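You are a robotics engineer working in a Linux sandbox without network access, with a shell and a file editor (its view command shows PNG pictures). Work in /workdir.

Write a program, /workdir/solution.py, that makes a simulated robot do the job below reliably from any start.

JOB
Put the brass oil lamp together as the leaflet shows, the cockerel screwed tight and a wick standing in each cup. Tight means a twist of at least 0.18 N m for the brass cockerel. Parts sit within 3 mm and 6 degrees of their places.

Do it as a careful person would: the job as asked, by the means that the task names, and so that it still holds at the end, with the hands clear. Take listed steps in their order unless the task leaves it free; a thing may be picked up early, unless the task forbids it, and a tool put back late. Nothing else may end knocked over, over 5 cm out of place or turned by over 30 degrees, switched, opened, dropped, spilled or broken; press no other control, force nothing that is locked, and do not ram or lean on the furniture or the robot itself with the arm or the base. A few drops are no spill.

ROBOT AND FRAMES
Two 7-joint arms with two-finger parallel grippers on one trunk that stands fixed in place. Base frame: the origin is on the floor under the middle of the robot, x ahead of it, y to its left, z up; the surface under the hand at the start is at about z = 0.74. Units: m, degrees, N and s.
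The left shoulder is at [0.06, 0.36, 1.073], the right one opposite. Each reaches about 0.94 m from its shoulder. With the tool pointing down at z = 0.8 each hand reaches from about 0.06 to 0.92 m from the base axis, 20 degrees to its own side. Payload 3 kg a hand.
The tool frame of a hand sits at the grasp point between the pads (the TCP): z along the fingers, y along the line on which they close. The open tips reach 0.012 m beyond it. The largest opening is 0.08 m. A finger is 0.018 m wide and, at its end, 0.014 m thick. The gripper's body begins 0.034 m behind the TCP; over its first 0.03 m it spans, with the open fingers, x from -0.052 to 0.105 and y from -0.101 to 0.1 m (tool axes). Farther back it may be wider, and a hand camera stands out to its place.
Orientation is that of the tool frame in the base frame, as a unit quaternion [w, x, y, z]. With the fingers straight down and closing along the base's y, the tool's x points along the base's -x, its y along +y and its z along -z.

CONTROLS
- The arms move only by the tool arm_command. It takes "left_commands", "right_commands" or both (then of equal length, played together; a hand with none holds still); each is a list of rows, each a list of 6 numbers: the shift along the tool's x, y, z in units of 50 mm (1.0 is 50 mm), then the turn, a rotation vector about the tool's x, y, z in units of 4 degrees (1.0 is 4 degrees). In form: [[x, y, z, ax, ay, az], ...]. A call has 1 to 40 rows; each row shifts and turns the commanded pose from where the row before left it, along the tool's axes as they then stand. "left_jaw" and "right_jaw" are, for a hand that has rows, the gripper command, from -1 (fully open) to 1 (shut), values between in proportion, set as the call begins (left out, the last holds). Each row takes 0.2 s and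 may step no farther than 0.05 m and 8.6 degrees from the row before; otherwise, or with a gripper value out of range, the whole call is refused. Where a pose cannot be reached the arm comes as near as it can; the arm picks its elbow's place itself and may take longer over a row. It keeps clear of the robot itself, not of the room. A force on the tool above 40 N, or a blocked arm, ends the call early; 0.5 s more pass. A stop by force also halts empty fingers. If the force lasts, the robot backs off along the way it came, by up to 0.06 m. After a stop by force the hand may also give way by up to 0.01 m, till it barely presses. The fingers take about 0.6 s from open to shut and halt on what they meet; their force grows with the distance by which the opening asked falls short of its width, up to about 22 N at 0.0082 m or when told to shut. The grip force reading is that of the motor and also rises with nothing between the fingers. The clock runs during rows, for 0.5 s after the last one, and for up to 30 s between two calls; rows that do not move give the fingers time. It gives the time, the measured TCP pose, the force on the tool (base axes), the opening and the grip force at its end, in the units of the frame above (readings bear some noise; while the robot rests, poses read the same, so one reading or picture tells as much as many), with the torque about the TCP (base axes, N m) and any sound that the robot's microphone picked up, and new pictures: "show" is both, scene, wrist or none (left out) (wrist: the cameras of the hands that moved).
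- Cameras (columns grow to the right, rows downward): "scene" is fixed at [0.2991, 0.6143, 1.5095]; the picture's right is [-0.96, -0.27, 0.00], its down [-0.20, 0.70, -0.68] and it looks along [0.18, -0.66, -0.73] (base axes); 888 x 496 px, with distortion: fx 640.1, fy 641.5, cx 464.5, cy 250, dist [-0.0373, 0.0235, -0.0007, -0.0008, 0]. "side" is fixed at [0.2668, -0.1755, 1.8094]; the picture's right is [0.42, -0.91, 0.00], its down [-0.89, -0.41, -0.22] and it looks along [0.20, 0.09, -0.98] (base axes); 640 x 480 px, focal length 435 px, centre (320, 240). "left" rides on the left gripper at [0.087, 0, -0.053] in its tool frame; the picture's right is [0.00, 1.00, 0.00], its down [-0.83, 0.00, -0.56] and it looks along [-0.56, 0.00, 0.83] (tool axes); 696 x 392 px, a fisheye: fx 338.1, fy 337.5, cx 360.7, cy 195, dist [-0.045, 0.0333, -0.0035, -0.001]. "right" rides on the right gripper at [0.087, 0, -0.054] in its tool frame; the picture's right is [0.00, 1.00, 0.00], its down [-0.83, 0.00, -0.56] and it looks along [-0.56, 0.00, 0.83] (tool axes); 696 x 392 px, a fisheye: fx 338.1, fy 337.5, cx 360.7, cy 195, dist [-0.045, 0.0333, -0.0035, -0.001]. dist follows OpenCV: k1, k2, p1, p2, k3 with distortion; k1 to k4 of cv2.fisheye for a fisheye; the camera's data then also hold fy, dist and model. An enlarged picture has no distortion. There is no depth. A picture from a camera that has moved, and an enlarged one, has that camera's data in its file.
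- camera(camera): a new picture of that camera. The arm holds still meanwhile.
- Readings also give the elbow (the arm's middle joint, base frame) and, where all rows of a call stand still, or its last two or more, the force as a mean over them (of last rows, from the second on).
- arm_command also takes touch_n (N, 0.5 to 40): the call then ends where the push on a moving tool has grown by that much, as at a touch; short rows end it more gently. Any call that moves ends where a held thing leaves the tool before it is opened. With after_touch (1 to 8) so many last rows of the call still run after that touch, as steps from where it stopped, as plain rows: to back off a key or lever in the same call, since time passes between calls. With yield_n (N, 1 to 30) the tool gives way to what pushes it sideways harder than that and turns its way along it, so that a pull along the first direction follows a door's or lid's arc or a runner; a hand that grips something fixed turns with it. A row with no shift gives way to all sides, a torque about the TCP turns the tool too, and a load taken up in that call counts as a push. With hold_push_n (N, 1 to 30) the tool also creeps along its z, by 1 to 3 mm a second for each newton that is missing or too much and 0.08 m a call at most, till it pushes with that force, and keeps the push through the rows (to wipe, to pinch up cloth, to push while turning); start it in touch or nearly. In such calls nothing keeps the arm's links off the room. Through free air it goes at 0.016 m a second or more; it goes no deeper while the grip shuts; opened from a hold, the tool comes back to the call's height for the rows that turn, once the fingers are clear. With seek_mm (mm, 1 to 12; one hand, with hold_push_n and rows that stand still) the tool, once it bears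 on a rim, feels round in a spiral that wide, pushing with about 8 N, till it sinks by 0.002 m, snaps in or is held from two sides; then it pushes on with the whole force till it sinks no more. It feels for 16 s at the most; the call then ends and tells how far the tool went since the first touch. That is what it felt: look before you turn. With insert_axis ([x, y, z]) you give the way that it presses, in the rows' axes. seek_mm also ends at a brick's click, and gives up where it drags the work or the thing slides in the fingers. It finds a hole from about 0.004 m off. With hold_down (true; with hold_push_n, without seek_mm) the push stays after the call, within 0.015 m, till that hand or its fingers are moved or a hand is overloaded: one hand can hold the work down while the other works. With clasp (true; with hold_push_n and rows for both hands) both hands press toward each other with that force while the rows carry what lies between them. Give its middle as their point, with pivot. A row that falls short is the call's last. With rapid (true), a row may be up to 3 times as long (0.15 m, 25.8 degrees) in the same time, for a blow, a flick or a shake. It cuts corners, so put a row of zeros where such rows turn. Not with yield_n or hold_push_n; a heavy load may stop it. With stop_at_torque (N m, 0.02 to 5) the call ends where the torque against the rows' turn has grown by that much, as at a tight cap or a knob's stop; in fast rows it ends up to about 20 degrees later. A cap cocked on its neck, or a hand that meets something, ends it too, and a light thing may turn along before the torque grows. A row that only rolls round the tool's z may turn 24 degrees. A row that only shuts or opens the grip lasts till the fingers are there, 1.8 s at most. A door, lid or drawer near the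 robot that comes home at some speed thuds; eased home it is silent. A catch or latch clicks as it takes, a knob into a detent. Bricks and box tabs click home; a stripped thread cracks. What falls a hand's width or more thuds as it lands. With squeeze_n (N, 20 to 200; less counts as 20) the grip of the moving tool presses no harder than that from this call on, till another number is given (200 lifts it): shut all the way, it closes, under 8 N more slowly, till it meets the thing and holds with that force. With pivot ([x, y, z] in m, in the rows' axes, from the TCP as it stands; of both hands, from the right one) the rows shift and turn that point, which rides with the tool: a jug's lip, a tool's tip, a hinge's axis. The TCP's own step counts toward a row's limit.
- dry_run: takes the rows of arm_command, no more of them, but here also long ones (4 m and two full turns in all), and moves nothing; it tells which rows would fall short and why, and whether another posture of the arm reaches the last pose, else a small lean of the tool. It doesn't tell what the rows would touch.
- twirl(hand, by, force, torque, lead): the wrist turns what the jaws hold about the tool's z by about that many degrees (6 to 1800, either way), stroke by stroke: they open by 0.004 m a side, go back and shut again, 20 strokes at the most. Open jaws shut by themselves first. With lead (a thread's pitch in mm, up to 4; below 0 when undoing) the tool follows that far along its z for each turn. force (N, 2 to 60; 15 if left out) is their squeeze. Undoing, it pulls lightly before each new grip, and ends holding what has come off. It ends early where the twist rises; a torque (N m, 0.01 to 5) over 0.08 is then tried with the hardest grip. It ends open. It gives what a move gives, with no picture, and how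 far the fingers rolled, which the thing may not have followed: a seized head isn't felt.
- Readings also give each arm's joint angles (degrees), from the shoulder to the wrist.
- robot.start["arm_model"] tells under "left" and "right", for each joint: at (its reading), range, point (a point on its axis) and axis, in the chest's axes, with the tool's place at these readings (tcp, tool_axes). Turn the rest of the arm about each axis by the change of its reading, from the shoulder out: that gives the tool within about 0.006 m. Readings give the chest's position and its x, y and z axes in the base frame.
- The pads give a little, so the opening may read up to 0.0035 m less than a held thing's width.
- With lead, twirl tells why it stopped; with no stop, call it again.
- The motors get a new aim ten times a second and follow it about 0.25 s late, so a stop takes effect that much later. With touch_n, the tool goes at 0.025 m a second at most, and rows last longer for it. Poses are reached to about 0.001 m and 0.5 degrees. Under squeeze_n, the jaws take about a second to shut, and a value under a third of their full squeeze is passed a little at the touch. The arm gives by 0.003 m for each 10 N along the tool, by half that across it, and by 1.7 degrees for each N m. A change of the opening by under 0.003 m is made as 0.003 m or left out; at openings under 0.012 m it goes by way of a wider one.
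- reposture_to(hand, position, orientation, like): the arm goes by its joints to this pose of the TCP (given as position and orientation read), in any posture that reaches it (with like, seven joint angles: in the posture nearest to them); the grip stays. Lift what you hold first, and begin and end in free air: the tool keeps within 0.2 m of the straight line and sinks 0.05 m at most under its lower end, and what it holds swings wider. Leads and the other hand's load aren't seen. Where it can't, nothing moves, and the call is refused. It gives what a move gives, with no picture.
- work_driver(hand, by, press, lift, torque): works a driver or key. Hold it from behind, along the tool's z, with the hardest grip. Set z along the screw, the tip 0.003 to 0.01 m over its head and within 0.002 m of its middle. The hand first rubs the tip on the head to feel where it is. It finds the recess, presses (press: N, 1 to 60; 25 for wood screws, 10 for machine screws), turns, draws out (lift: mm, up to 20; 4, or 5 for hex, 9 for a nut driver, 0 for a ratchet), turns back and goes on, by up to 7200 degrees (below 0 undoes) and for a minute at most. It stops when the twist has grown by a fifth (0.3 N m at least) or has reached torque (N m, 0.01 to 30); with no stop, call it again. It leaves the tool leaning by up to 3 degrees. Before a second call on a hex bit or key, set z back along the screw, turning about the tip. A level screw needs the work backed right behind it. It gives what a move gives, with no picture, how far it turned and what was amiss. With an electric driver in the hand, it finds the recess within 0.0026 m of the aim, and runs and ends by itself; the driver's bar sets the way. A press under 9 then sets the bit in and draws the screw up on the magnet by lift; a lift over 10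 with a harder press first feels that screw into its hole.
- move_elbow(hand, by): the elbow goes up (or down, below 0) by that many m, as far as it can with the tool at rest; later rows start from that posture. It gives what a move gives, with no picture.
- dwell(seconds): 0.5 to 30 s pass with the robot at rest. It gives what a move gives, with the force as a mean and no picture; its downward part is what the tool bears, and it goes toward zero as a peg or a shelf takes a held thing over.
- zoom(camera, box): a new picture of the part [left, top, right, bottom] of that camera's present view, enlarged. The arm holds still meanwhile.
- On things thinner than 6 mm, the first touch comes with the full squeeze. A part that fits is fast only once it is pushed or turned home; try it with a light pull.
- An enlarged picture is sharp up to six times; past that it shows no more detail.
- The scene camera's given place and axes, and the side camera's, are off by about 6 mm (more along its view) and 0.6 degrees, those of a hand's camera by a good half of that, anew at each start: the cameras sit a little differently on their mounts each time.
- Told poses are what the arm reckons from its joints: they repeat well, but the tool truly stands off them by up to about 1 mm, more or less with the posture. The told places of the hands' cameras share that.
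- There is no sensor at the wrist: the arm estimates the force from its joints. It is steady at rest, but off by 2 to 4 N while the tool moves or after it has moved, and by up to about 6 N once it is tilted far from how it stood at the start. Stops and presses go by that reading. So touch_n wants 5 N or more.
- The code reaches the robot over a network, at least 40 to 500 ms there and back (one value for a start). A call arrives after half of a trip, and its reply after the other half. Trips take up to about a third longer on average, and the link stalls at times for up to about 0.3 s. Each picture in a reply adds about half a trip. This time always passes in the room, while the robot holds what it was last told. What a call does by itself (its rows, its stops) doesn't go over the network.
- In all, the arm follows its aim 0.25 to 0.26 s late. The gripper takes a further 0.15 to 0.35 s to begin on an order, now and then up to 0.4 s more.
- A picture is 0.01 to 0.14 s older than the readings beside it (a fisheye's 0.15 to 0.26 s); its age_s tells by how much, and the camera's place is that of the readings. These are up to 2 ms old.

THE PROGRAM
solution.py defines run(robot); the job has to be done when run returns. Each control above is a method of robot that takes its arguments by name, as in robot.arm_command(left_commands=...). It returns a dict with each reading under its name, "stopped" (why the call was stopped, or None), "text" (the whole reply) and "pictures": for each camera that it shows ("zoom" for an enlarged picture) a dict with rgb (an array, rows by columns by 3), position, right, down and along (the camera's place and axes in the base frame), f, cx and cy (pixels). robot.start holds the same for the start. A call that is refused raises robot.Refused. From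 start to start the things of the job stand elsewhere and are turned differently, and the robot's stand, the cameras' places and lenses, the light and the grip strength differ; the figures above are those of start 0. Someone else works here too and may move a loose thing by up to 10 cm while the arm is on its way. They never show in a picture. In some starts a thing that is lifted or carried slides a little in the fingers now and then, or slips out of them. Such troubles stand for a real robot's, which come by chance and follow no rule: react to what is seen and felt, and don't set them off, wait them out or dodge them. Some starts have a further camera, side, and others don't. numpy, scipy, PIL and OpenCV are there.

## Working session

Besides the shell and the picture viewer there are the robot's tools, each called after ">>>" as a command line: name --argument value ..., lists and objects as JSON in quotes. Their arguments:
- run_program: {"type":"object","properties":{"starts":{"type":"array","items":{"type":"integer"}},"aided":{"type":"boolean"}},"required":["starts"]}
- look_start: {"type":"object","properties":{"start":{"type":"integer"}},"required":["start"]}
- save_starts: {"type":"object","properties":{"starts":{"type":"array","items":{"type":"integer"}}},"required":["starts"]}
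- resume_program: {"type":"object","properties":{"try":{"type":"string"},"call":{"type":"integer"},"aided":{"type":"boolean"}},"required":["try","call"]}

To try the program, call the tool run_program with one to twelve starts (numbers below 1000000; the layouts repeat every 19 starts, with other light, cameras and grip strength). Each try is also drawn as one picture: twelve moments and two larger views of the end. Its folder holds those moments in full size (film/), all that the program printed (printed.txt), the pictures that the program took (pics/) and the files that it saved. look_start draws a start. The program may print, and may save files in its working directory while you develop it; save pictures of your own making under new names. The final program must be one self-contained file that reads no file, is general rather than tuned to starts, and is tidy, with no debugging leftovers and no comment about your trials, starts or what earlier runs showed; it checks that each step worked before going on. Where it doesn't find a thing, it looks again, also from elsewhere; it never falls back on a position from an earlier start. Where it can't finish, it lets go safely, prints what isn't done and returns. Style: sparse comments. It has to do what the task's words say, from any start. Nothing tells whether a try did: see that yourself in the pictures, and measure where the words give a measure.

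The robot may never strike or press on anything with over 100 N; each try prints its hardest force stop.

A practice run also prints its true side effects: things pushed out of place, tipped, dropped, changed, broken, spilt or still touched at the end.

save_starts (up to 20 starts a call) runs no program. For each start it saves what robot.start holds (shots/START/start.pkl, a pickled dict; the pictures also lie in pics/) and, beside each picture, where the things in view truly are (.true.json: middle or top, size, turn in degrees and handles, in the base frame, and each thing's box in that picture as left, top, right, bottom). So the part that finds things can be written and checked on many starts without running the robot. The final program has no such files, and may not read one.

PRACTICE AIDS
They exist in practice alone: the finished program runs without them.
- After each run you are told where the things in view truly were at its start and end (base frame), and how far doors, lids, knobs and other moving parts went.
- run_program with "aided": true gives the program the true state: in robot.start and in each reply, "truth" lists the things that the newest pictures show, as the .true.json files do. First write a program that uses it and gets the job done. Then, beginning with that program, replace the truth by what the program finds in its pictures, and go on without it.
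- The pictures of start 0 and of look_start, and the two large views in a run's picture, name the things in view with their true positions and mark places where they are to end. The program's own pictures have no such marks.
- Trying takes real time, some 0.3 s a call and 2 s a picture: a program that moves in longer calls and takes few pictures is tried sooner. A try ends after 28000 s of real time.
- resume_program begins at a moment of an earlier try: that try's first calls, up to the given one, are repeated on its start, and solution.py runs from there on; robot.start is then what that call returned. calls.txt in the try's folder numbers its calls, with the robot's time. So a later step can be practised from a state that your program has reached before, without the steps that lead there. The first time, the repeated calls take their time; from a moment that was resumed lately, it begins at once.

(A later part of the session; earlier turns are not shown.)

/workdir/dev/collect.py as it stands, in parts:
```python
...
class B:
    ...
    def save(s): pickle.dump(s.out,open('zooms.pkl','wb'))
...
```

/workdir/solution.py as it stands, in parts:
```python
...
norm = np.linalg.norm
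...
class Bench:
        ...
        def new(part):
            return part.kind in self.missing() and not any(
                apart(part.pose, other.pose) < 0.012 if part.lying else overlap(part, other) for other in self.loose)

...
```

>>> run_program --starts '[156,157,158,159,160,161,162,163,164,165,166,167]' --aided false

```text
start 156: the program ran to its end; ended at 679 s after 442 calls; force stops 0; side effects: none; picture: runs/034_start156/film.png
truly, at the start (base frame, m): lamp foot middle [0.709, 0.117, 0.831], turned 174.0 degrees; bulbous stem middle [0.48, 0.38, 0.768], turned -83.0 degrees; five-armed crown middle [0.718, 0.354, 0.751], turned 8.0 degrees; ribbed stem middle [0.407, 0.144, 0.761], turned -157.0 degrees; oil cup middle [0.545, -0.077, 0.751], turned 88.0 degrees; cotton wick middle [0.584, 0.021, 0.757], turned -129.0 degrees; oil cup middle [0.413, -0.171, 0.751], turned 7.0 degrees; cotton wick middle [0.52, 0.01, 0.757], turned 89.0 degrees; oil cup middle [0.552, 0.11, 0.751], turned -5.0 degrees; cotton wick middle [0.453, -0.026, 0.757], turned -18.0 degrees; oil cup middle [0.471, 0.074, 0.751], turned 153.0 degrees; cotton wick middle [0.706, -0.1, 0.757], turned 2.0 degrees; oil cup middle [0.628, -0.113, 0.751], turned 164.0 degrees; cotton wick middle [0.697, -0.054, 0.757], turned -29.0 degrees; brass cockerel middle [0.5, 0.258, 0.774], turned 37.0 degrees; biscuit middle [0.559, -0.289, 0.756], turned -90.0 degrees
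truly, at the end (base frame, m): lamp foot middle [0.708, 0.117, 0.831], turned 174.0 degrees; bulbous stem middle [0.709, 0.117, 0.818], turned -104.0 degrees; five-armed crown middle [0.707, 0.123, 0.857], turned 5.0 degrees; ribbed stem middle [0.708, 0.117, 0.889], turned -148.0 degrees; oil cup middle [0.751, 0.068, 0.856], turned 129.0 degrees; cotton wick middle [0.644, 0.132, 0.873], turned -157.0 degrees; oil cup middle [0.768, 0.142, 0.856], turned -30.0 degrees; cotton wick middle [0.703, 0.182, 0.873], turned 124.0 degrees; oil cup middle [0.674, 0.06, 0.856], turned 9.0 degrees; cotton wick middle [0.674, 0.06, 0.873], turned -34.0 degrees; oil cup middle [0.644, 0.132, 0.856], turned -159.0 degrees; cotton wick middle [0.768, 0.141, 0.873], turned -95.0 degrees; oil cup middle [0.703, 0.183, 0.856], turned -161.0 degrees; cotton wick middle [0.752, 0.068, 0.873], turned -2.0 degrees; brass cockerel middle [0.708, 0.117, 0.944], turned -33.0 degrees; red box inner wall middle [0.401, -0.57, 0.741], turned to 0.0 degrees (shut 90.0, open 0.0)
truly, parts that move: red box left front ear turns from 90 (shut) to 0 (open) degrees: -0 at the start, -0 to -0 on the way, -0 at the end; red box inner wall turns from 90 (shut) to 0 (open) degrees: 0 at the start, 0 to 0 on the way, 0 at the end

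start 157: the program ran to its end; ended at 677 s after 424 calls; force stops 0; side effects: none; picture: runs/034_start157/film.png
truly, at the start (base frame, m): lamp foot middle [0.569, 0.098, 0.831], turned 88.0 degrees; bulbous stem middle [0.363, 0.355, 0.768], turned 88.0 degrees; five-armed crown middle [0.516, 0.307, 0.751], turned -170.0 degrees; ribbed stem middle [0.392, 0.114, 0.761], turned 136.0 degrees; oil cup middle [0.394, -0.22, 0.751], turned -114.0 degrees; cotton wick middle [0.449, 0.041, 0.757], turned -101.0 degrees; oil cup middle [0.76, -0.149, 0.751], turned -103.0 degrees; cotton wick middle [0.687, -0.087, 0.757], turned -18.0 degrees; oil cup middle [0.648, -0.235, 0.751], turned 137.0 degrees; cotton wick middle [0.343, -0.034, 0.757], turned 143.0 degrees; oil cup middle [0.516, -0.166, 0.751], turned -174.0 degrees; cotton wick middle [0.699, -0.17, 0.757], turned -116.0 degrees; oil cup middle [0.414, -0.079, 0.751], turned 81.0 degrees; cotton wick middle [0.577, -0.137, 0.757], turned -86.0 degrees; brass cockerel middle [0.439, 0.177, 0.774], turned -77.0 degrees; fudge middle [0.591, -0.339, 0.758], turned -6.0 degrees
truly, at the end (base frame, m): lamp foot middle [0.569, 0.099, 0.831], turned 87.0 degrees; bulbous stem middle [0.569, 0.099, 0.818], turned 73.0 degrees; five-armed crown middle [0.573, 0.094, 0.857], turned -140.0 degrees; ribbed stem middle [0.569, 0.099, 0.889], turned -156.0 degrees; oil cup middle [0.505, 0.114, 0.856], turned -38.0 degrees; cotton wick middle [0.506, 0.114, 0.873], turned -129.0 degrees; oil cup middle [0.612, 0.049, 0.856], turned -17.0 degrees; cotton wick middle [0.535, 0.042, 0.873], turned -5.0 degrees; oil cup middle [0.564, 0.164, 0.856], turned 127.0 degrees; cotton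 wick middle [0.63, 0.124, 0.873], turned 92.0 degrees; oil cup middle [0.629, 0.124, 0.856], turned 133.0 degrees; cotton wick middle [0.611, 0.05, 0.873], turned 13.0 degrees; oil cup middle [0.535, 0.043, 0.856], turned 66.0 degrees; cotton wick middle [0.565, 0.164, 0.873], turned -156.0 degrees; brass cockerel middle [0.569, 0.099, 0.944], turned -60.0 degrees; red box inner wall middle [0.351, -0.62, 0.741], turned to 0.0 degrees (shut 90.0, open 0.0)
truly, parts that move: red box inner wall turns from 90 (shut) to 0 (open) degrees: 0 at the start, 0 to 0 on the way, 0 at the end

start 158: the program ran to its end; ended at 877 s after 523 calls; force stops 0; side effects: none; picture: runs/034_start158/film.png
truly, at the start (base frame, m): lamp foot middle [0.556, 0.042, 0.831], turned 92.0 degrees; bulbous stem middle [0.416, 0.198, 0.768], turned -128.0 degrees; five-armed crown middle [0.642, 0.279, 0.751], turned -4.0 degrees; ribbed stem middle [0.402, -0.101, 0.761], turned 62.0 degrees; oil cup middle [0.594, -0.083, 0.751], turned 58.0 degrees; cotton wick middle [0.71, -0.083, 0.757], turned -72.0 degrees; oil cup middle [0.632, 0.154, 0.751], turned 89.0 degrees; cotton wick middle [0.347, -0.276, 0.757], turned -101.0 degrees; oil cup middle [0.419, -0.253, 0.751], turned -116.0 degrees; cotton wick middle [0.704, -0.252, 0.757], turned 70.0 degrees; oil cup middle [0.507, -0.157, 0.751], turned 156.0 degrees; cotton wick middle [0.653, -0.119, 0.757], turned -20.0 degrees; oil cup middle [0.631, -0.213, 0.751], turned 63.0 degrees; cotton wick middle [0.719, 0.11, 0.757], turned 135.0 degrees; brass cockerel middle [0.359, 0.32, 0.774], turned 69.0 degrees; fudge middle [0.591, -0.389, 0.758], turned -6.0 degrees
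truly, at the end (base frame, m): lamp foot middle [0.571, 0.03, 0.831], turned 92.0 degrees; bulbous stem middle [0.571, 0.03, 0.818], turned -131.0 degrees; five-armed crown middle [0.572, 0.036, 0.857], turned -8.0 degrees; ribbed stem middle [0.571, 0.03, 0.889], turned 87.0 degrees; oil cup middle [0.602, -0.029, 0.856], turned 73.0 degrees; cotton wick middle [0.512, 0.059, 0.873], turned -53.0 degrees; oil cup middle [0.58, 0.095, 0.856], turned 81.0 degrees; cotton wick middle [0.58, 0.097, 0.873], turned -95.0 degrees; oil cup middle [0.511, 0.059, 0.856], turned -51.0 degrees; cotton wick middle [0.603, -0.029, 0.873], turned -127.0 degrees; oil cup middle [0.637, 0.041, 0.856], turned -4.0 degrees; cotton wick middle [0.526, -0.016, 0.873], turned -5.0 degrees; oil cup middle [0.525, -0.017, 0.856], turned 111.0 degrees; cotton wick middle [0.637, 0.042, 0.873], turned -108.0 degrees; brass cockerel middle [0.571, 0.03, 0.944], turned 104.0 degrees; red box left front ear middle [0.407, -0.563, 0.741], turned to -0.0 degrees (shut 90.0, open 0.0)
truly, parts that move: red box left front ear turns from 90 (shut) to 0 (open) degrees: -0 at the start, -0 to -0 on the way, -0 at the end
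Setback: stopped in row 4 (right hand): the held thing left the tool; the commanded pose is now the measured one.

start 159: the program ran to its end; ended at 801 s after 491 calls; force stops 0; side effects: none; picture: runs/034_start159/film.png
truly, at the start (base frame, m): lamp foot middle [0.662, -0.007, 0.831], turned 95.0 degrees; bulbous stem middle [0.569, -0.159, 0.768], turned -127.0 degrees; five-armed crown middle [0.686, 0.219, 0.751], turned 164.0 degrees; ribbed stem middle [0.541, -0.086, 0.761], turned 81.0 degrees; oil cup middle [0.803, -0.034, 0.751], turned -177.0 degrees; cotton wick middle [0.685, -0.214, 0.757], turned -88.0 degrees; oil cup middle [0.697, -0.136, 0.751], turned 169.0 degrees; cotton wick middle [0.54, -0.03, 0.757], turned 119.0 degrees; oil cup middle [0.781, 0.071, 0.751], turned -143.0 degrees; cotton wick middle [0.753, -0.126, 0.757], turned -15.0 degrees; oil cup middle [0.457, -0.29, 0.751], turned -114.0 degrees; cotton wick middle [0.447, -0.125, 0.757], turned -84.0 degrees; oil cup middle [0.715, -0.3, 0.751], turned 150.0 degrees; cotton wick middle [0.438, -0.175, 0.757], turned 112.0 degrees; brass cockerel middle [0.448, -0.022, 0.774], turned -35.0 degrees; biscuit middle [0.609, -0.439, 0.756], turned -90.0 degrees
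truly, at the end (base frame, m): lamp foot middle [0.659, 0.059, 0.831], turned 94.0 degrees; bulbous stem middle [0.659, 0.059, 0.818], turned -104.0 degrees; five-armed crown middle [0.653, 0.06, 0.857], turned 77.0 degrees; ribbed stem middle [0.658, 0.059, 0.889], turned 105.0 degrees; oil cup middle [0.595, 0.074, 0.856], turned 94.0 degrees; cotton wick middle [0.703, 0.01, 0.873], turned -17.0 degrees; oil cup middle [0.626, 0.003, 0.856], turned -177.0 degrees; cotton wick middle [0.72, 0.085, 0.873], turned 21.0 degrees; oil cup middle [0.719, 0.085, 0.856], turned 165.0 degrees; cotton wick middle [0.625, 0.003, 0.873], turned -2.0 degrees; oil cup middle [0.653, 0.125, 0.856], turned -94.0 degrees; cotton wick middle [0.654, 0.125, 0.873], turned -80.0 degrees; oil cup middle [0.703, 0.009, 0.856], turned -49.0 degrees; cotton wick middle [0.594, 0.075, 0.873], turned 160.0 degrees; brass cockerel middle [0.659, 0.059, 0.944], turned -43.0 degrees; red box left front ear middle [0.507, -0.613, 0.741], turned to -0.0 degrees (shut 90.0, open 0.0)
truly, parts that move: red box left front ear turns from 90 (shut) to 0 (open) degrees: -0 at the start, -0 to -0 on the way, -0 at the end
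Setback: stopped in row 4 (right hand): the held thing left the tool; the commanded pose is now the measured one.

start 160: the program ran to its end; ended at 902 s after 543 calls; force stops 0; side effects: none; picture: runs/034_start160/film.png
truly, at the start (base frame, m): lamp foot middle [0.682, -0.021, 0.831], turned 6.0 degrees; bulbous stem middle [0.476, 0.209, 0.768], turned 32.0 degrees; five-armed crown middle [0.667, 0.198, 0.751], turned 34.0 degrees; ribbed stem middle [0.461, -0.054, 0.761], turned -97.0 degrees; oil cup middle [0.532, -0.092, 0.751], turned 60.0 degrees; cotton wick middle [0.631, -0.125, 0.757], turned -83.0 degrees; oil cup middle [0.631, -0.185, 0.751], turned 110.0 degrees; cotton wick middle [0.708, -0.319, 0.757], turned -7.0 degrees; oil cup middle [0.431, 0.1, 0.751], turned -153.0 degrees; cotton wick middle [0.554, -0.34, 0.757], turned 177.0 degrees; oil cup middle [0.546, -0.013, 0.751], turned 174.0 degrees; cotton wick middle [0.687, -0.139, 0.757], turned 76.0 degrees; oil cup middle [0.785, -0.222, 0.751], turned -168.0 degrees; cotton wick middle [0.398, -0.314, 0.757], turned 42.0 degrees; brass cockerel middle [0.414, 0.322, 0.774], turned 18.0 degrees; biscuit middle [0.559, -0.439, 0.756], turned -90.0 degrees
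truly, at the end (base frame, m): lamp foot middle [0.676, -0.02, 0.831], turned 1.0 degrees; bulbous stem middle [0.676, -0.019, 0.818], turned 17.0 degrees; five-armed crown middle [0.675, -0.014, 0.857], turned 14.0 degrees; ribbed stem middle [0.676, -0.02, 0.889], turned -94.0 degrees; oil cup middle [0.61, -0.016, 0.856], turned -4.0 degrees; cotton wick middle [0.651, -0.081, 0.873], turned -76.0 degrees; oil cup middle [0.651, -0.081, 0.856], turned 132.0 degrees; cotton wick middle [0.61, -0.015, 0.873], turned 69.0 degrees; oil cup middle [0.732, 0.015, 0.856], turned 151.0 degrees; cotton wick middle [0.726, -0.062, 0.873], turned -14.0 degrees; oil cup middle [0.66, 0.043, 0.856], turned 143.0 degrees; cotton wick middle [0.732, 0.015, 0.873], turned -30.0 degrees; oil cup middle [0.727, -0.063, 0.856], turned -74.0 degrees; cotton wick middle [0.66, 0.043, 0.873], turned 71.0 degrees; brass cockerel middle [0.676, -0.019, 0.944], turned -51.0 degrees; red box left front ear middle [0.457, -0.613, 0.741], turned to -0.0 degrees (shut 90.0, open 0.0)
truly, parts that move: red box left front ear turns from 90 (shut) to 0 (open) degrees: -0 at the start, -0 to -0 on the way, -0 at the end
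Setback: the wick has moved.
Setback: something is in the way of the wick.

start 161: the program ran to its end; ended at 707 s after 452 calls; force stops 0; side effects: none; picture: runs/034_start161/film.png
truly, at the start (base frame, m): lamp foot middle [0.752, 0.021, 0.831], turned 170.0 degrees; bulbous stem middle [0.665, 0.156, 0.768], turned -8.0 degrees; five-armed crown middle [0.765, 0.306, 0.751], turned -179.0 degrees; ribbed stem middle [0.495, 0.28, 0.761], turned 159.0 degrees; oil cup middle [0.63, 0.239, 0.751], turned -172.0 degrees; cotton wick middle [0.693, -0.102, 0.757], turned -173.0 degrees; oil cup middle [0.783, -0.111, 0.751], turned 149.0 degrees; cotton wick middle [0.539, -0.047, 0.757], turned 167.0 degrees; oil cup middle [0.474, 0.156, 0.751], turned -49.0 degrees; cotton wick middle [0.751, -0.196, 0.757], turned -131.0 degrees; oil cup middle [0.469, 0.067, 0.751], turned -114.0 degrees; cotton wick middle [0.76, 0.194, 0.757], turned 47.0 degrees; oil cup middle [0.511, -0.116, 0.751], turned 169.0 degrees; cotton wick middle [0.572, -0.21, 0.757], turned 93.0 degrees; brass cockerel middle [0.638, 0.338, 0.774], turned 0.0 degrees; biscuit middle [0.609, -0.339, 0.756], turned -90.0 degrees
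truly, at the end (base frame, m): lamp foot middle [0.661, 0.03, 0.831], turned 169.0 degrees; bulbous stem middle [0.66, 0.029, 0.818], turned -19.0 degrees; five-armed crown middle [0.666, 0.025, 0.857], turned -127.0 degrees; ribbed stem middle [0.661, 0.029, 0.889], turned 147.0 degrees; oil cup middle [0.594, 0.031, 0.856], turned -129.0 degrees; cotton wick middle [0.638, -0.033, 0.873], turned -178.0 degrees; oil cup middle [0.713, -0.01, 0.856], turned -129.0 degrees; cotton wick middle [0.712, -0.008, 0.873], turned -139.0 degrees; oil cup middle [0.714, 0.067, 0.856], turned -134.0 degrees; cotton wick middle [0.595, 0.031, 0.873], turned -88.0 degrees; oil cup middle [0.641, 0.092, 0.856], turned -127.0 degrees; cotton wick middle [0.714, 0.066, 0.873], turned -9.0 degrees; oil cup middle [0.638, -0.033, 0.856], turned 179.0 degrees; cotton wick middle [0.641, 0.092, 0.873], turned 94.0 degrees; brass cockerel middle [0.661, 0.03, 0.944], turned -50.0 degrees; red box inner wall middle [0.451, -0.62, 0.741], turned to 0.0 degrees (shut 90.0, open 0.0)
truly, parts that move: red box left front ear turns from 90 (shut) to 0 (open) degrees: -0 at the start, -0 to -0 on the way, -0 at the end; red box inner wall turns from 90 (shut) to 0 (open) degrees: 0 at the start, 0 to 0 on the way, 0 at the end
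Setback: the cup has moved.

start 162: the program ran to its end; ended at 1072 s after 577 calls; force stops 0; side effects: none; picture: runs/034_start162/film.png
truly, at the start (base frame, m): lamp foot middle [0.637, 0.024, 0.831], turned 87.0 degrees; bulbous stem middle [0.497, -0.092, 0.768], turned 149.0 degrees; five-armed crown middle [0.673, 0.239, 0.751], turned -27.0 degrees; ribbed stem middle [0.532, 0.238, 0.761], turned -150.0 degrees; oil cup middle [0.506, -0.25, 0.751], turned -150.0 degrees; cotton wick middle [0.773, -0.156, 0.757], turned -160.0 degrees; oil cup middle [0.446, 0.069, 0.751], turned -62.0 degrees; cotton wick middle [0.495, -0.182, 0.757], turned -115.0 degrees; oil cup middle [0.833, 0.007, 0.751], turned 4.0 degrees; cotton wick middle [0.516, 0.007, 0.757], turned -164.0 degrees; oil cup middle [0.839, -0.074, 0.751], turned 144.0 degrees; cotton wick middle [0.798, 0.06, 0.757], turned 44.0 degrees; oil cup middle [0.623, -0.095, 0.751], turned 160.0 degrees; cotton wick middle [0.563, -0.211, 0.757], turned -98.0 degrees; brass cockerel middle [0.472, 0.378, 0.774], turned 156.0 degrees; sieve disc middle [0.555, 0.43, 0.752], turned 90.0 degrees
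truly, at the end (base frame, m): lamp foot middle [0.542, 0.149, 0.831], turned 85.0 degrees; bulbous stem middle [0.542, 0.149, 0.818], turned 157.0 degrees; five-armed crown middle [0.543, 0.155, 0.857], turned -9.0 degrees; ribbed stem middle [0.542, 0.15, 0.889], turned -172.0 degrees; oil cup middle [0.607, 0.159, 0.856], turned 143.0 degrees; cotton wick middle [0.495, 0.102, 0.873], turned -145.0 degrees; oil cup middle [0.553, 0.214, 0.856], turned -161.0 degrees; cotton wick middle [0.607, 0.159, 0.873], turned 164.0 degrees; oil cup middle [0.483, 0.18, 0.856], turned -38.0 degrees; cotton wick middle [0.573, 0.089, 0.873], turned -145.0 degrees; oil cup middle [0.495, 0.103, 0.856], turned 114.0 degrees; cotton wick middle [0.481, 0.18, 0.873], turned -15.0 degrees; oil cup middle [0.572, 0.09, 0.856], turned -158.0 degrees; cotton wick middle [0.553, 0.215, 0.873], turned -108.0 degrees; brass cockerel middle [0.542, 0.15, 0.944], turned -49.0 degrees; red box inner wall middle [0.451, -0.67, 0.741], turned to 0.0 degrees (shut 90.0, open 0.0)
truly, parts that move: red box inner wall turns from 90 (shut) to 0 (open) degrees: 0 at the start, 0 to 0 on the way, 0 at the end; red box left front ear turns from 90 (shut) to 0 (open) degrees: -0 at the start, -0 to -0 on the way, -0 at the end
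Setback: stopped in row 4 (left hand): the held thing left the tool; the commanded pose is now the measured one.

start 163: the program ran to its end; ended at 903 s after 496 calls; force stops 0; side effects: none; picture: runs/034_start163/film.png
truly, at the start (base frame, m): lamp foot middle [0.639, 0.125, 0.831], turned 88.0 degrees; bulbous stem middle [0.572, -0.013, 0.768], turned -17.0 degrees; five-armed crown middle [0.606, 0.321, 0.751], turned -167.0 degrees; ribbed stem middle [0.48, 0.188, 0.761], turned -163.0 degrees; oil cup middle [0.701, -0.016, 0.751], turned -167.0 degrees; cotton wick middle [0.704, -0.186, 0.757], turned -64.0 degrees; oil cup middle [0.513, 0.085, 0.751], turned 67.0 degrees; cotton wick middle [0.441, -0.009, 0.757], turned -96.0 degrees; oil cup middle [0.772, -0.166, 0.751], turned -104.0 degrees; cotton wick middle [0.681, -0.069, 0.757], turned 162.0 degrees; oil cup middle [0.778, 0.044, 0.751], turned -168.0 degrees; cotton wick middle [0.62, -0.22, 0.757], turned 0.0 degrees; oil cup middle [0.606, -0.117, 0.751], turned -65.0 degrees; cotton wick middle [0.806, -0.071, 0.757], turned 13.0 degrees; brass cockerel middle [0.764, 0.168, 0.774], turned 82.0 degrees; biscuit middle [0.609, -0.339, 0.756], turned -90.0 degrees
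truly, at the end (base frame, m): lamp foot middle [0.639, 0.124, 0.831], turned 88.0 degrees; bulbous stem middle [0.639, 0.124, 0.818], turned -2.0 degrees; five-armed crown middle [0.642, 0.119, 0.857], turned -151.0 degrees; ribbed stem middle [0.639, 0.124, 0.889], turned -167.0 degrees; oil cup middle [0.594, 0.075, 0.856], turned -180.0 degrees; cotton wick middle [0.671, 0.067, 0.873], turned 85.0 degrees; oil cup middle [0.704, 0.137, 0.856], turned -87.0 degrees; cotton wick middle [0.646, 0.19, 0.873], turned -103.0 degrees; oil cup middle [0.671, 0.066, 0.856], turned 30.0 degrees; cotton wick middle [0.578, 0.151, 0.873], turned 137.0 degrees; oil cup middle [0.646, 0.19, 0.856], turned 155.0 degrees; cotton wick middle [0.704, 0.138, 0.873], turned -50.0 degrees; oil cup middle [0.579, 0.151, 0.856], turned 1.0 degrees; cotton wick middle [0.593, 0.076, 0.873], turned 31.0 degrees; brass cockerel middle [0.64, 0.123, 0.944], turned 141.0 degrees; red box inner wall middle [0.451, -0.62, 0.741], turned to 0.0 degrees (shut 90.0, open 0.0)
truly, parts that move: red box left front ear turns from 90 (shut) to 0 (open) degrees: -0 at the start, -0 to -0 on the way, -0 at the end; red box inner wall turns from 90 (shut) to 0 (open) degrees: 0 at the start, 0 to 0 on the way, 0 at the end

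start 164: the program ran to its end; ended at 787 s after 469 calls; force stops 0; side effects: none; picture: runs/034_start164/film.png
truly, at the start (base frame, m): lamp foot middle [0.575, -0.02, 0.831], turned 18.0 degrees; bulbous stem middle [0.402, 0.171, 0.768], turned -91.0 degrees; five-armed crown middle [0.622, 0.235, 0.751], turned -96.0 degrees; ribbed stem middle [0.503, 0.232, 0.761], turned -125.0 degrees; oil cup middle [0.432, 0.078, 0.751], turned -123.0 degrees; cotton wick middle [0.674, -0.332, 0.757], turned -136.0 degrees; oil cup middle [0.408, -0.06, 0.751], turned -10.0 degrees; cotton wick middle [0.409, -0.114, 0.757], turned 116.0 degrees; oil cup middle [0.703, 0.035, 0.751], turned -16.0 degrees; cotton wick middle [0.727, -0.221, 0.757], turned -118.0 degrees; oil cup middle [0.483, -0.298, 0.751], turned 79.0 degrees; cotton wick middle [0.674, -0.136, 0.757], turned -140.0 degrees; oil cup middle [0.659, -0.194, 0.751], turned 122.0 degrees; cotton wick middle [0.715, -0.102, 0.757], turned 107.0 degrees; brass cockerel middle [0.465, 0.169, 0.774], turned 50.0 degrees; pittu tube middle [0.685, 0.38, 0.802], turned 90.0 degrees
truly, at the end (base frame, m): lamp foot middle [0.574, -0.021, 0.831], turned 17.0 degrees; bulbous stem middle [0.574, -0.021, 0.818], turned -92.0 degrees; five-armed crown middle [0.577, -0.016, 0.857], turned -31.0 degrees; ribbed stem middle [0.574, -0.021, 0.889], turned 129.0 degrees; oil cup middle [0.512, -0.046, 0.856], turned -131.0 degrees; cotton wick middle [0.579, -0.086, 0.873], turned 8.0 degrees; oil cup middle [0.638, -0.036, 0.856], turned 81.0 degrees; cotton wick middle [0.53, 0.029, 0.873], turned 89.0 degrees; oil cup middle [0.608, 0.036, 0.856], turned -2.0 degrees; cotton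 wick middle [0.638, -0.036, 0.873], turned 1.0 degrees; oil cup middle [0.53, 0.028, 0.856], turned 119.0 degrees; cotton wick middle [0.512, -0.046, 0.873], turned 152.0 degrees; oil cup middle [0.579, -0.086, 0.856], turned 171.0 degrees; cotton wick middle [0.609, 0.036, 0.873], turned 150.0 degrees; brass cockerel middle [0.574, -0.021, 0.944], turned 126.0 degrees; red box left front ear middle [0.457, -0.613, 0.741], turned to -0.0 degrees (shut 90.0, open 0.0)
truly, parts that move: red box left front ear turns from 90 (shut) to 0 (open) degrees: -0 at the start, -0 to -0 on the way, -0 at the end
Setback: the wick does not go down.

start 165: the program ran to its end; ended at 1119 s after 648 calls; force stops 0; side effects: none; picture: runs/034_start165/film.png
truly, at the start (base frame, m): lamp foot middle [0.628, -0.046, 0.831], turned 100.0 degrees; bulbous stem middle [0.5, 0.113, 0.768], turned -1.0 degrees; five-armed crown middle [0.674, 0.19, 0.751], turned 85.0 degrees; ribbed stem middle [0.495, 0.224, 0.761], turned 117.0 degrees; oil cup middle [0.476, -0.186, 0.751], turned 99.0 degrees; cotton wick middle [0.763, -0.155, 0.757], turned 70.0 degrees; oil cup middle [0.406, -0.253, 0.751], turned -15.0 degrees; cotton wick middle [0.563, -0.362, 0.757], turned -23.0 degrees; oil cup middle [0.484, -0.004, 0.751], turned 147.0 degrees; cotton wick middle [0.469, -0.278, 0.757], turned 135.0 degrees; oil cup middle [0.767, -0.099, 0.751], turned -84.0 degrees; cotton wick middle [0.636, -0.312, 0.757], turned -39.0 degrees; oil cup middle [0.624, -0.186, 0.751], turned -30.0 degrees; cotton wick middle [0.438, -0.372, 0.757], turned 99.0 degrees; brass cockerel middle [0.396, 0.072, 0.774], turned -119.0 degrees; biscuit middle [0.559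, -0.489, 0.756], turned -90.0 degrees
truly, at the end (base frame, m): lamp foot middle [0.66, 0.0, 0.831], turned 99.0 degrees; bulbous stem middle [0.659, 0.0, 0.818], turned 3.0 degrees; five-armed crown middle [0.658, 0.006, 0.857], turned 18.0 degrees; ribbed stem middle [0.66, 0.0, 0.889], turned 110.0 degrees; oil cup middle [0.594, 0.001, 0.856], turned -171.0 degrees; cotton wick middle [0.714, -0.038, 0.873], turned 139.0 degrees; oil cup middle [0.64, -0.062, 0.856], turned -78.0 degrees; cotton wick middle [0.64, -0.062, 0.873], turned 84.0 degrees; oil cup middle [0.714, 0.039, 0.856], turned 67.0 degrees; cotton wick middle [0.638, 0.064, 0.873], turned 168.0 degrees; oil cup middle [0.714, -0.037, 0.856], turned -61.0 degrees; cotton wick middle [0.594, 0.001, 0.873], turned 144.0 degrees; oil cup middle [0.639, 0.063, 0.856], turned -117.0 degrees; cotton wick middle [0.713, 0.039, 0.873], turned 106.0 degrees; brass cockerel middle [0.659, 0.001, 0.944], turned -50.0 degrees; oil cake middle [0.518, -0.561, 0.762], turned -90.0 degrees
Setback: stopped in row 6 (right hand): the held thing left the tool; the commanded pose is now the measured one.
Setback: the wick has moved.
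Setback: stopped in row 7 (right hand): the held thing left the tool; the commanded pose is now the measured one.

start 166: the program ran to its end; ended at 886 s after 564 calls; force stops 0; side effects: none; picture: runs/034_start166/film.png
truly, at the start (base frame, m): lamp foot middle [0.561, 0.174, 0.831], turned -19.0 degrees; bulbous stem middle [0.351, 0.186, 0.768], turned 46.0 degrees; five-armed crown middle [0.577, 0.376, 0.751], turned -5.0 degrees; ribbed stem middle [0.425, 0.391, 0.761], turned -59.0 degrees; oil cup middle [0.395, 0.013, 0.751], turned 175.0 degrees; cotton wick middle [0.638, 0.018, 0.757], turned 66.0 degrees; oil cup middle [0.536, -0.129, 0.751], turned -2.0 degrees; cotton wick middle [0.697, -0.082, 0.757], turned 175.0 degrees; oil cup middle [0.459, -0.072, 0.751], turned -71.0 degrees; cotton wick middle [0.531, 0.022, 0.757], turned 92.0 degrees; oil cup middle [0.603, -0.052, 0.751], turned -170.0 degrees; cotton wick middle [0.457, -0.132, 0.757], turned -36.0 degrees; oil cup middle [0.348, -0.064, 0.751], turned 174.0 degrees; cotton wick middle [0.442, 0.109, 0.757], turned -99.0 degrees; brass cockerel middle [0.423, 0.291, 0.774], turned 39.0 degrees; biscuit middle [0.509, -0.289, 0.756], turned -90.0 degrees
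truly, at the end (base frame, m): lamp foot middle [0.564, 0.175, 0.831], turned -22.0 degrees; bulbous stem middle [0.563, 0.174, 0.818], turned 45.0 degrees; five-armed crown middle [0.569, 0.177, 0.857], turned -62.0 degrees; ribbed stem middle [0.563, 0.174, 0.889], turned -76.0 degrees; oil cup middle [0.611, 0.129, 0.856], turned -153.0 degrees; cotton wick middle [0.534, 0.116, 0.873], turned 85.0 degrees; oil cup middle [0.497, 0.183, 0.856], turned 96.0 degrees; cotton wick middle [0.552, 0.239, 0.873], turned 113.0 degrees; oil cup middle [0.621, 0.206, 0.856], turned -137.0 degrees; cotton wick middle [0.498, 0.184, 0.873], turned 55.0 degrees; oil cup middle [0.552, 0.24, 0.856], turned 125.0 degrees; cotton wick middle [0.621, 0.206, 0.873], turned -95.0 degrees; oil cup middle [0.535, 0.115, 0.856], turned 88.0 degrees; cotton wick middle [0.611, 0.129, 0.873], turned -52.0 degrees; brass cockerel middle [0.564, 0.174, 0.944], turned 127.0 degrees; red box inner wall middle [0.351, -0.57, 0.741], turned to 0.0 degrees (shut 90.0, open 0.0)
truly, parts that move: red box inner wall turns from 90 (shut) to 0 (open) degrees: 0 at the start, 0 to 0 on the way, 0 at the end; red box left front ear turns from 90 (shut) to 0 (open) degrees: -0 at the start, -0 to -0 on the way, -0 at the end
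Setback: stopped in row 4 (left hand): the held thing left the tool; the commanded pose is now the measured one.
Setback: the cup has moved.
Setback: stopped in row 4 (right hand): the held thing left the tool; the commanded pose is now the measured one.

start 167: the program ran to its end; ended at 953 s after 538 calls; force stops 0; side effects: none; picture: runs/034_start167/film.png
truly, at the start (base frame, m): lamp foot middle [0.603, 0.151, 0.831], turned 93.0 degrees; bulbous stem middle [0.451, 0.135, 0.768], turned 25.0 degrees; five-armed crown middle [0.785, 0.235, 0.751], turned -96.0 degrees; ribbed stem middle [0.565, 0.263, 0.761], turned -34.0 degrees; oil cup middle [0.56, -0.293, 0.751], turned -109.0 degrees; cotton wick middle [0.505, 0.059, 0.757], turned 112.0 degrees; oil cup middle [0.452, -0.076, 0.751], turned 35.0 degrees; cotton wick middle [0.581, -0.165, 0.757], turned 83.0 degrees; oil cup middle [0.49, -0.155, 0.751], turned 47.0 degrees; cotton wick middle [0.917, -0.217, 0.757], turned 179.0 degrees; oil cup middle [0.792, -0.007, 0.751], turned -95.0 degrees; cotton wick middle [0.771, -0.121, 0.757], turned 56.0 degrees; oil cup middle [0.671, -0.191, 0.751], turned 18.0 degrees; cotton wick middle [0.881, -0.233, 0.757], turned 85.0 degrees; brass cockerel middle [0.591, -0.056, 0.774], turned -124.0 degrees; sieve disc middle [0.555, 0.38, 0.752], turned 90.0 degrees
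truly, at the end (base frame, m): lamp foot middle [0.604, 0.15, 0.831], turned 93.0 degrees; bulbous stem middle [0.604, 0.149, 0.818], turned 33.0 degrees; five-armed crown middle [0.608, 0.144, 0.857], turned -141.0 degrees; ribbed stem middle [0.604, 0.149, 0.889], turned 168.0 degrees; oil cup middle [0.666, 0.173, 0.856], turned 154.0 degrees; cotton wick middle [0.541, 0.166, 0.873], turned 15.0 degrees; oil cup middle [0.601, 0.215, 0.856], turned 23.0 degrees; cotton wick middle [0.668, 0.173, 0.873], turned 14.0 degrees; oil cup middle [0.568, 0.094, 0.856], turned 42.0 degrees; cotton wick middle [0.646, 0.096, 0.873], turned 178.0 degrees; oil cup middle [0.541, 0.166, 0.856], turned -154.0 degrees; cotton wick middle [0.568, 0.094, 0.873], turned 84.0 degrees; oil cup middle [0.646, 0.097, 0.856], turned 102.0 degrees; cotton wick middle [0.6, 0.216, 0.873], turned 178.0 degrees; brass cockerel middle [0.604, 0.15, 0.944], turned -37.0 degrees; red box left front ear middle [0.507, -0.613, 0.741], turned to -0.0 degrees (shut 90.0, open 0.0)
truly, parts that move: red box left front ear turns from 90 (shut) to 0 (open) degrees: -0 at the start, -0 to -0 on the way, -0 at the end
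Setback: the wick does not go down.
```

```bash
cd /workdir; md5sum solution.py dev/final_034.py; for s in 156 157 158 159 160 161 162 163 164 165 166 167; do echo "== $s"; cat runs/034_start$s/printed.txt; done; ls runs/034_start156 runs/034_start156/film; tail -5 runs/034_start156/calls.txt | cut -c1-300; grep -h -i "twirl\|stop_at_torque" runs/034_start156/calls.txt | cut -c1-300
```

```text
21ce1f4a082797a86be9e9986d20116d  solution.py
21ce1f4a082797a86be9e9986d20116d  dev/final_034.py
== 156
== 157
== 158
Setback: stopped in row 4 (right hand): the held thing left the tool; the commanded pose is now the measured one.
== 159
Setback: stopped in row 4 (right hand): the held thing left the tool; the commanded pose is now the measured one.
== 160
Setback: the wick has moved.
Setback: something is in the way of the wick.
== 161
Setback: the cup has moved.
== 162
Setback: stopped in row 4 (left hand): the held thing left the tool; the commanded pose is now the measured one.
== 163
== 164
Setback: the wick does not go down.
== 165
Setback: stopped in row 6 (right hand): the held thing left the tool; the commanded pose is now the measured one.
Setback: the wick has moved.
Setback: stopped in row 7 (right hand): the held thing left the tool; the commanded pose is now the measured one.
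== 166
Setback: stopped in row 4 (left hand): the held thing left the tool; the commanded pose is now the measured one.
Setback: the cup has moved.
Setback: stopped in row 4 (right hand): the held thing left the tool; the commanded pose is now the measured one.
== 167
Setback: the wick does not go down.
runs/034_start156:
calls.txt
film
film.png
pics
printed.txt
solution.py

runs/034_start156/film:
00_0s.png
01_24s.png
02_49s.png
03_99s.png
04_133s.png
05_168s.png
06_210s.png
07_265s.png
08_339s.png
09_467s.png
10_575s.png
11_679s.png
438 674.2 s zoom
439 674.4 s zoom
440 674.6 s zoom
441 674.8 s zoom
442 678.6 s arm_command
```

View /workdir/runs/034_start165/film.png

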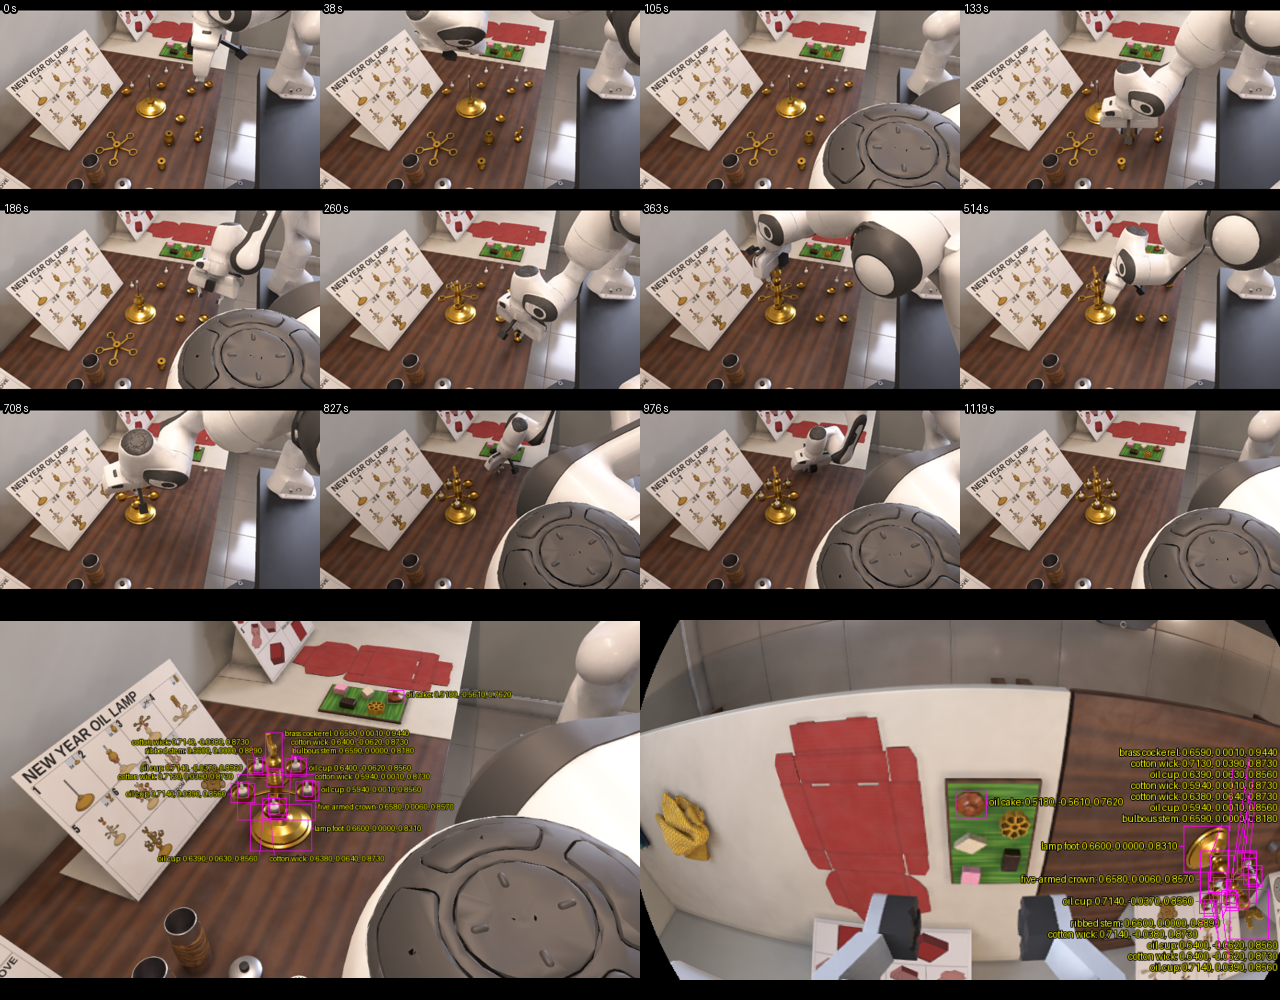

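```bash
cd /workdir; cat dev/pics.py; grep -n "does not go down" -B28 -A12 solution.py | sed -n 1,90p; python3 - <<'E'
import numpy as np, glob
from PIL import Image
D={156:([(.751,.068),(.768,.142),(.674,.06),(.644,.132),(.703,.183)],[(.644,.132),(.703,.182),(.674,.06),(.768,.141),(.752,.068)]),
157:([(.505,.114),(.612,.049),(.564,.164),(.629,.124),(.535,.043)],[(.506,.114),(.535,.042),(.63,.124),(.611,.05),(.565,.164)]),
158:([(.602,-.029),(.58,.095),(.511,.059),(.637,.041),(.525,-.017)],[(.512,.059),(.58,.097),(.603,-.029),(.526,-.016),(.637,.042)]),
159:([(.595,.074),(.626,.003),(.719,.085),(.653,.125),(.703,.009)],[(.703,.01),(.72,.085),(.625,.003),(.654,.125),(.594,.075)]),
160:([(.61,-.016),(.651,-.081),(.732,.015),(.66,.043),(.727,-.063)],[(.651,-.081),(.61,-.015),(.726,-.062),(.732,.015),(.66,.043)]),
161:([(.594,.031),(.713,-.01),(.714,.067),(.641,.092),(.638,-.033)],[(.638,-.033),(.712,-.008),(.595,.031),(.714,.066),(.641,.092)]),
162:([(.607,.159),(.553,.214),(.483,.18),(.495,.103),(.572,.09)],[(.495,.102),(.607,.159),(.573,.089),(.481,.18),(.553,.215)]),
163:([(.594,.075),(.704,.137),(.671,.066),(.646,.19),(.579,.151)],[(.671,.067),(.646,.19),(.578,.151),(.704,.138),(.593,.076)]),
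164:([(.512,-.046),(.638,-.036),(.608,.036),(.53,.028),(.579,-.086)],[(.579,-.086),(.53,.029),(.638,-.036),(.512,-.046),(.609,.036)]),
165:([(.594,.001),(.64,-.062),(.714,.039),(.714,-.037),(.639,.063)],[(.714,-.038),(.64,-.062),(.638,.064),(.594,.001),(.713,.039)]),
166:([(.611,.129),(.497,.183),(.621,.206),(.552,.24),(.535,.115)],[(.534,.116),(.552,.239),(.498,.184),(.621,.206),(.611,.129)]),
167:([(.666,.173),(.601,.215),(.568,.094),(.541,.166),(.646,.097)],[(.541,.166),(.668,.173),(.646,.096),(.568,.094),(.6,.216)])}
for s,(c,w) in D.items():
    d=np.linalg.norm(np.array(c)[:,None]-np.array(w)[None],axis=2)
    print(s,np.round(d.min(1)*1000,1),len(set(d.argmin(1))))
ims=[]
for s in D:
    f=sorted(glob.glob(f'runs/034_start{s}/film/*.png'))[-1]
    im=Image.open(f).convert('RGB'); W,H=im.size
    ims.append(im.crop((int(W*.2),int(H*.15),int(W*.72),int(H*.85))).resize((460,346)))
M=Image.new('RGB',(460*4,346*3))
for i,im in enumerate(ims): M.paste(im,(i%4*460,i//4*346))
M.save('dev/b.jpg',quality=88)
E
for s in 164 167; do echo == $s; grep -n -v "zoom$\|arm_command$\|dry_run$" runs/034_start$s/calls.txt | head -30; done
```

```text
from show import *
run=sys.argv[1];ims=[]
for n in sys.argv[2:]:
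    d=picture(run,int(n));im=d['rgb'][...,::-1].copy();cv2.putText(im,n,(10,40),0,1.2,(0,255,0),2);ims.append(im);print(n,np.round(d['position'],3))
sheet(ims,'/workdir/dev/a.jpg',min(len(ims),3),420,420)
1529-        slid, score = locate(view, shape, lambda x: shifted(tool @ frame((0, x[1], 0)) @ load.pose, x[0] * UP),
1530-                             (0.005, 0.001), [np.arange(-0.014, 0.003, 0.001), span(0.001, 0.001)], screens)
1531-        fits = [locate(view, shape, lambda x: tool @ frame((x[0], x[3], x[1]), y=x[2]) @ inv(tool) @ slid,
1532-                       (0.005, 0.005, 8, 0.001), [span(0.007, 0.001)] * 2 + [span(18, 3)], screens)]
1533-        if max(score, fits[0][1]) < 0.55:
1534-            fits.append(locate(view, shape, lambda x: tool @ frame(x[:2:-1], z=x[0], y=x[1], x=x[2]) @ load.pose,
1535-                               [8] * 3 + [0.005] * 3, [span(15, 3)] * 3 + [np.arange(0, 0.012, 0.003)], screens, 1.5))
1536-        other, other_score = max(fits, key=lambda fit: fit[1])
1537-        if max(score, other_score) < SEEN:
1538-            return False
1539-        # A small shift along the line of sight is within the camera's error, the more so for a small thing.
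1540-        same = alike(slid, other, *((0.01, 14) if load.kind == "wick" else (0.0035, 3.5)))
1541-        moved = other_score > score + 0.15 and (score < 0.3 or not same)
1542-        load.pose = inv(tool) @ (other if moved else slid)
1543-        return True
1544-
1545-    def lower(self, hand, tool, clear, within, seek=False):
1546-        """Straight down to the pose from that high over it; with `seek` it feels for the hole at a touch."""
1547-        arms, above, kind = self.arms, shifted(tool, clear * UP), self.arms.loads[hand].kind
1548-        arms.go(hand, above)
1549-        arrived = arms.reach(hand, above, tool, within=within)
1550-        if not arrived and seek:
1551-            arms.play({hand: [STILL]}, hold_push_n=8, seek_mm=4, insert_axis=(-UP @ arms.tool(hand)[:3, :3]).tolist())
1552-            left = arms.tool(hand)[2, 3] - tool[2, 3]
1553-            arrived = left < within or arms.reach(hand, shifted(arms.tool(hand), -left * UP), within=within)
1554-        self.check_grip(hand)
1555-        if not arrived:
1556-            arms.go(hand, shifted(arms.tool(hand), (above - arms.tool(hand))[2, 3] * UP))
1557:            raise Setback(f"the {kind} does not go down")
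1558-
1559-    def stand(self, hand, leave):
1560-        """Lowers the load on the table and lets go."""
1561-        arms, load = self.arms, self.arms.loads[hand]
1562-        arms.travel(hand, approach(leave)[0])
1563-        planned = lean(leave @ load.pose)
1564-        self.sight_load(hand)
1565-        if lean(leave @ load.pose) > max(planned + 6, 12):
1566-            raise Setback(f"the {load.kind} has swung in the fingers")
1567-        bottom = min(corners_of(placed(load.shape, leave))[:, 2].min(), lowest(leave) - 0.001)
1568-        self.lower(hand, shifted(leave, (TABLE + 0.0005 - bottom) * UP), 0.025, 0.02)
1569-        pose = arms.tool(hand) @ load.pose
156 [1. 1. 0. 0. 1.] 5
157 [1.  1.4 1.  1.  1. ] 5
158 [1.  2.  1.  1.  1.4] 5
159 [1.4 1.  1.  1.  1. ] 5
160 [1.  0.  0.  0.  1.4] 5
161 [1.  2.2 1.  0.  0. ] 5
162 [0.  1.  2.  1.  1.4] 5
163 [1.4 1.  1.  0.  1. ] 5
164 [0. 0. 1. 1. 0.] 5
165 [0.  0.  1.  1.  1.4] 5
166 [0.  1.4 0.  1.  1.4] 5
167 [2.  1.4 0.  0.  1. ] 5
== 164
2:2 3.1 s camera
3:3 3.2 s camera
5:5 5.8 s camera
6:6 6.0 s camera
8:8 8.4 s camera
9:9 8.5 s camera
11:11 12.1 s camera
12:12 12.3 s camera
34:34 56.3 s move_elbow
38:38 63.0 s move_elbow
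240:240 475.1 s move_elbow
358:358 636.7 s move_elbow
388:388 675.3 s camera
389:389 675.5 s camera
391:391 678.0 s camera
392:392 678.2 s camera
394:394 680.5 s camera
395:395 680.7 s camera
397:397 684.3 s camera
398:398 684.5 s camera
== 167
2:2 2.9 s camera
3:3 3.2 s camera
5:5 6.1 s camera
6:6 6.4 s camera
8:8 9.0 s camera
9:9 9.4 s camera
11:11 13.2 s camera
12:12 13.6 s camera
28:28 50.6 s move_elbow
35:35 62.9 s move_elbow
39:39 69.7 s move_elbow
319:319 611.6 s move_elbow
328:328 627.1 s move_elbow
349:349 661.3 s move_elbow
361:361 680.8 s move_elbow
396:396 731.8 s move_elbow
405:405 745.7 s move_elbow
417:417 759.9 s move_elbow
426:426 773.8 s move_elbow
441:441 791.4 s move_elbow
449:449 804.6 s camera
450:450 804.9 s camera
452:452 807.8 s camera
453:453 808.1 s camera
455:455 810.8 s camera
456:456 811.1 s camera
458:458 814.9 s camera
459:459 815.2 s camera
472:472 843.9 s move_elbow
511:511 912.8 s move_elbow
```

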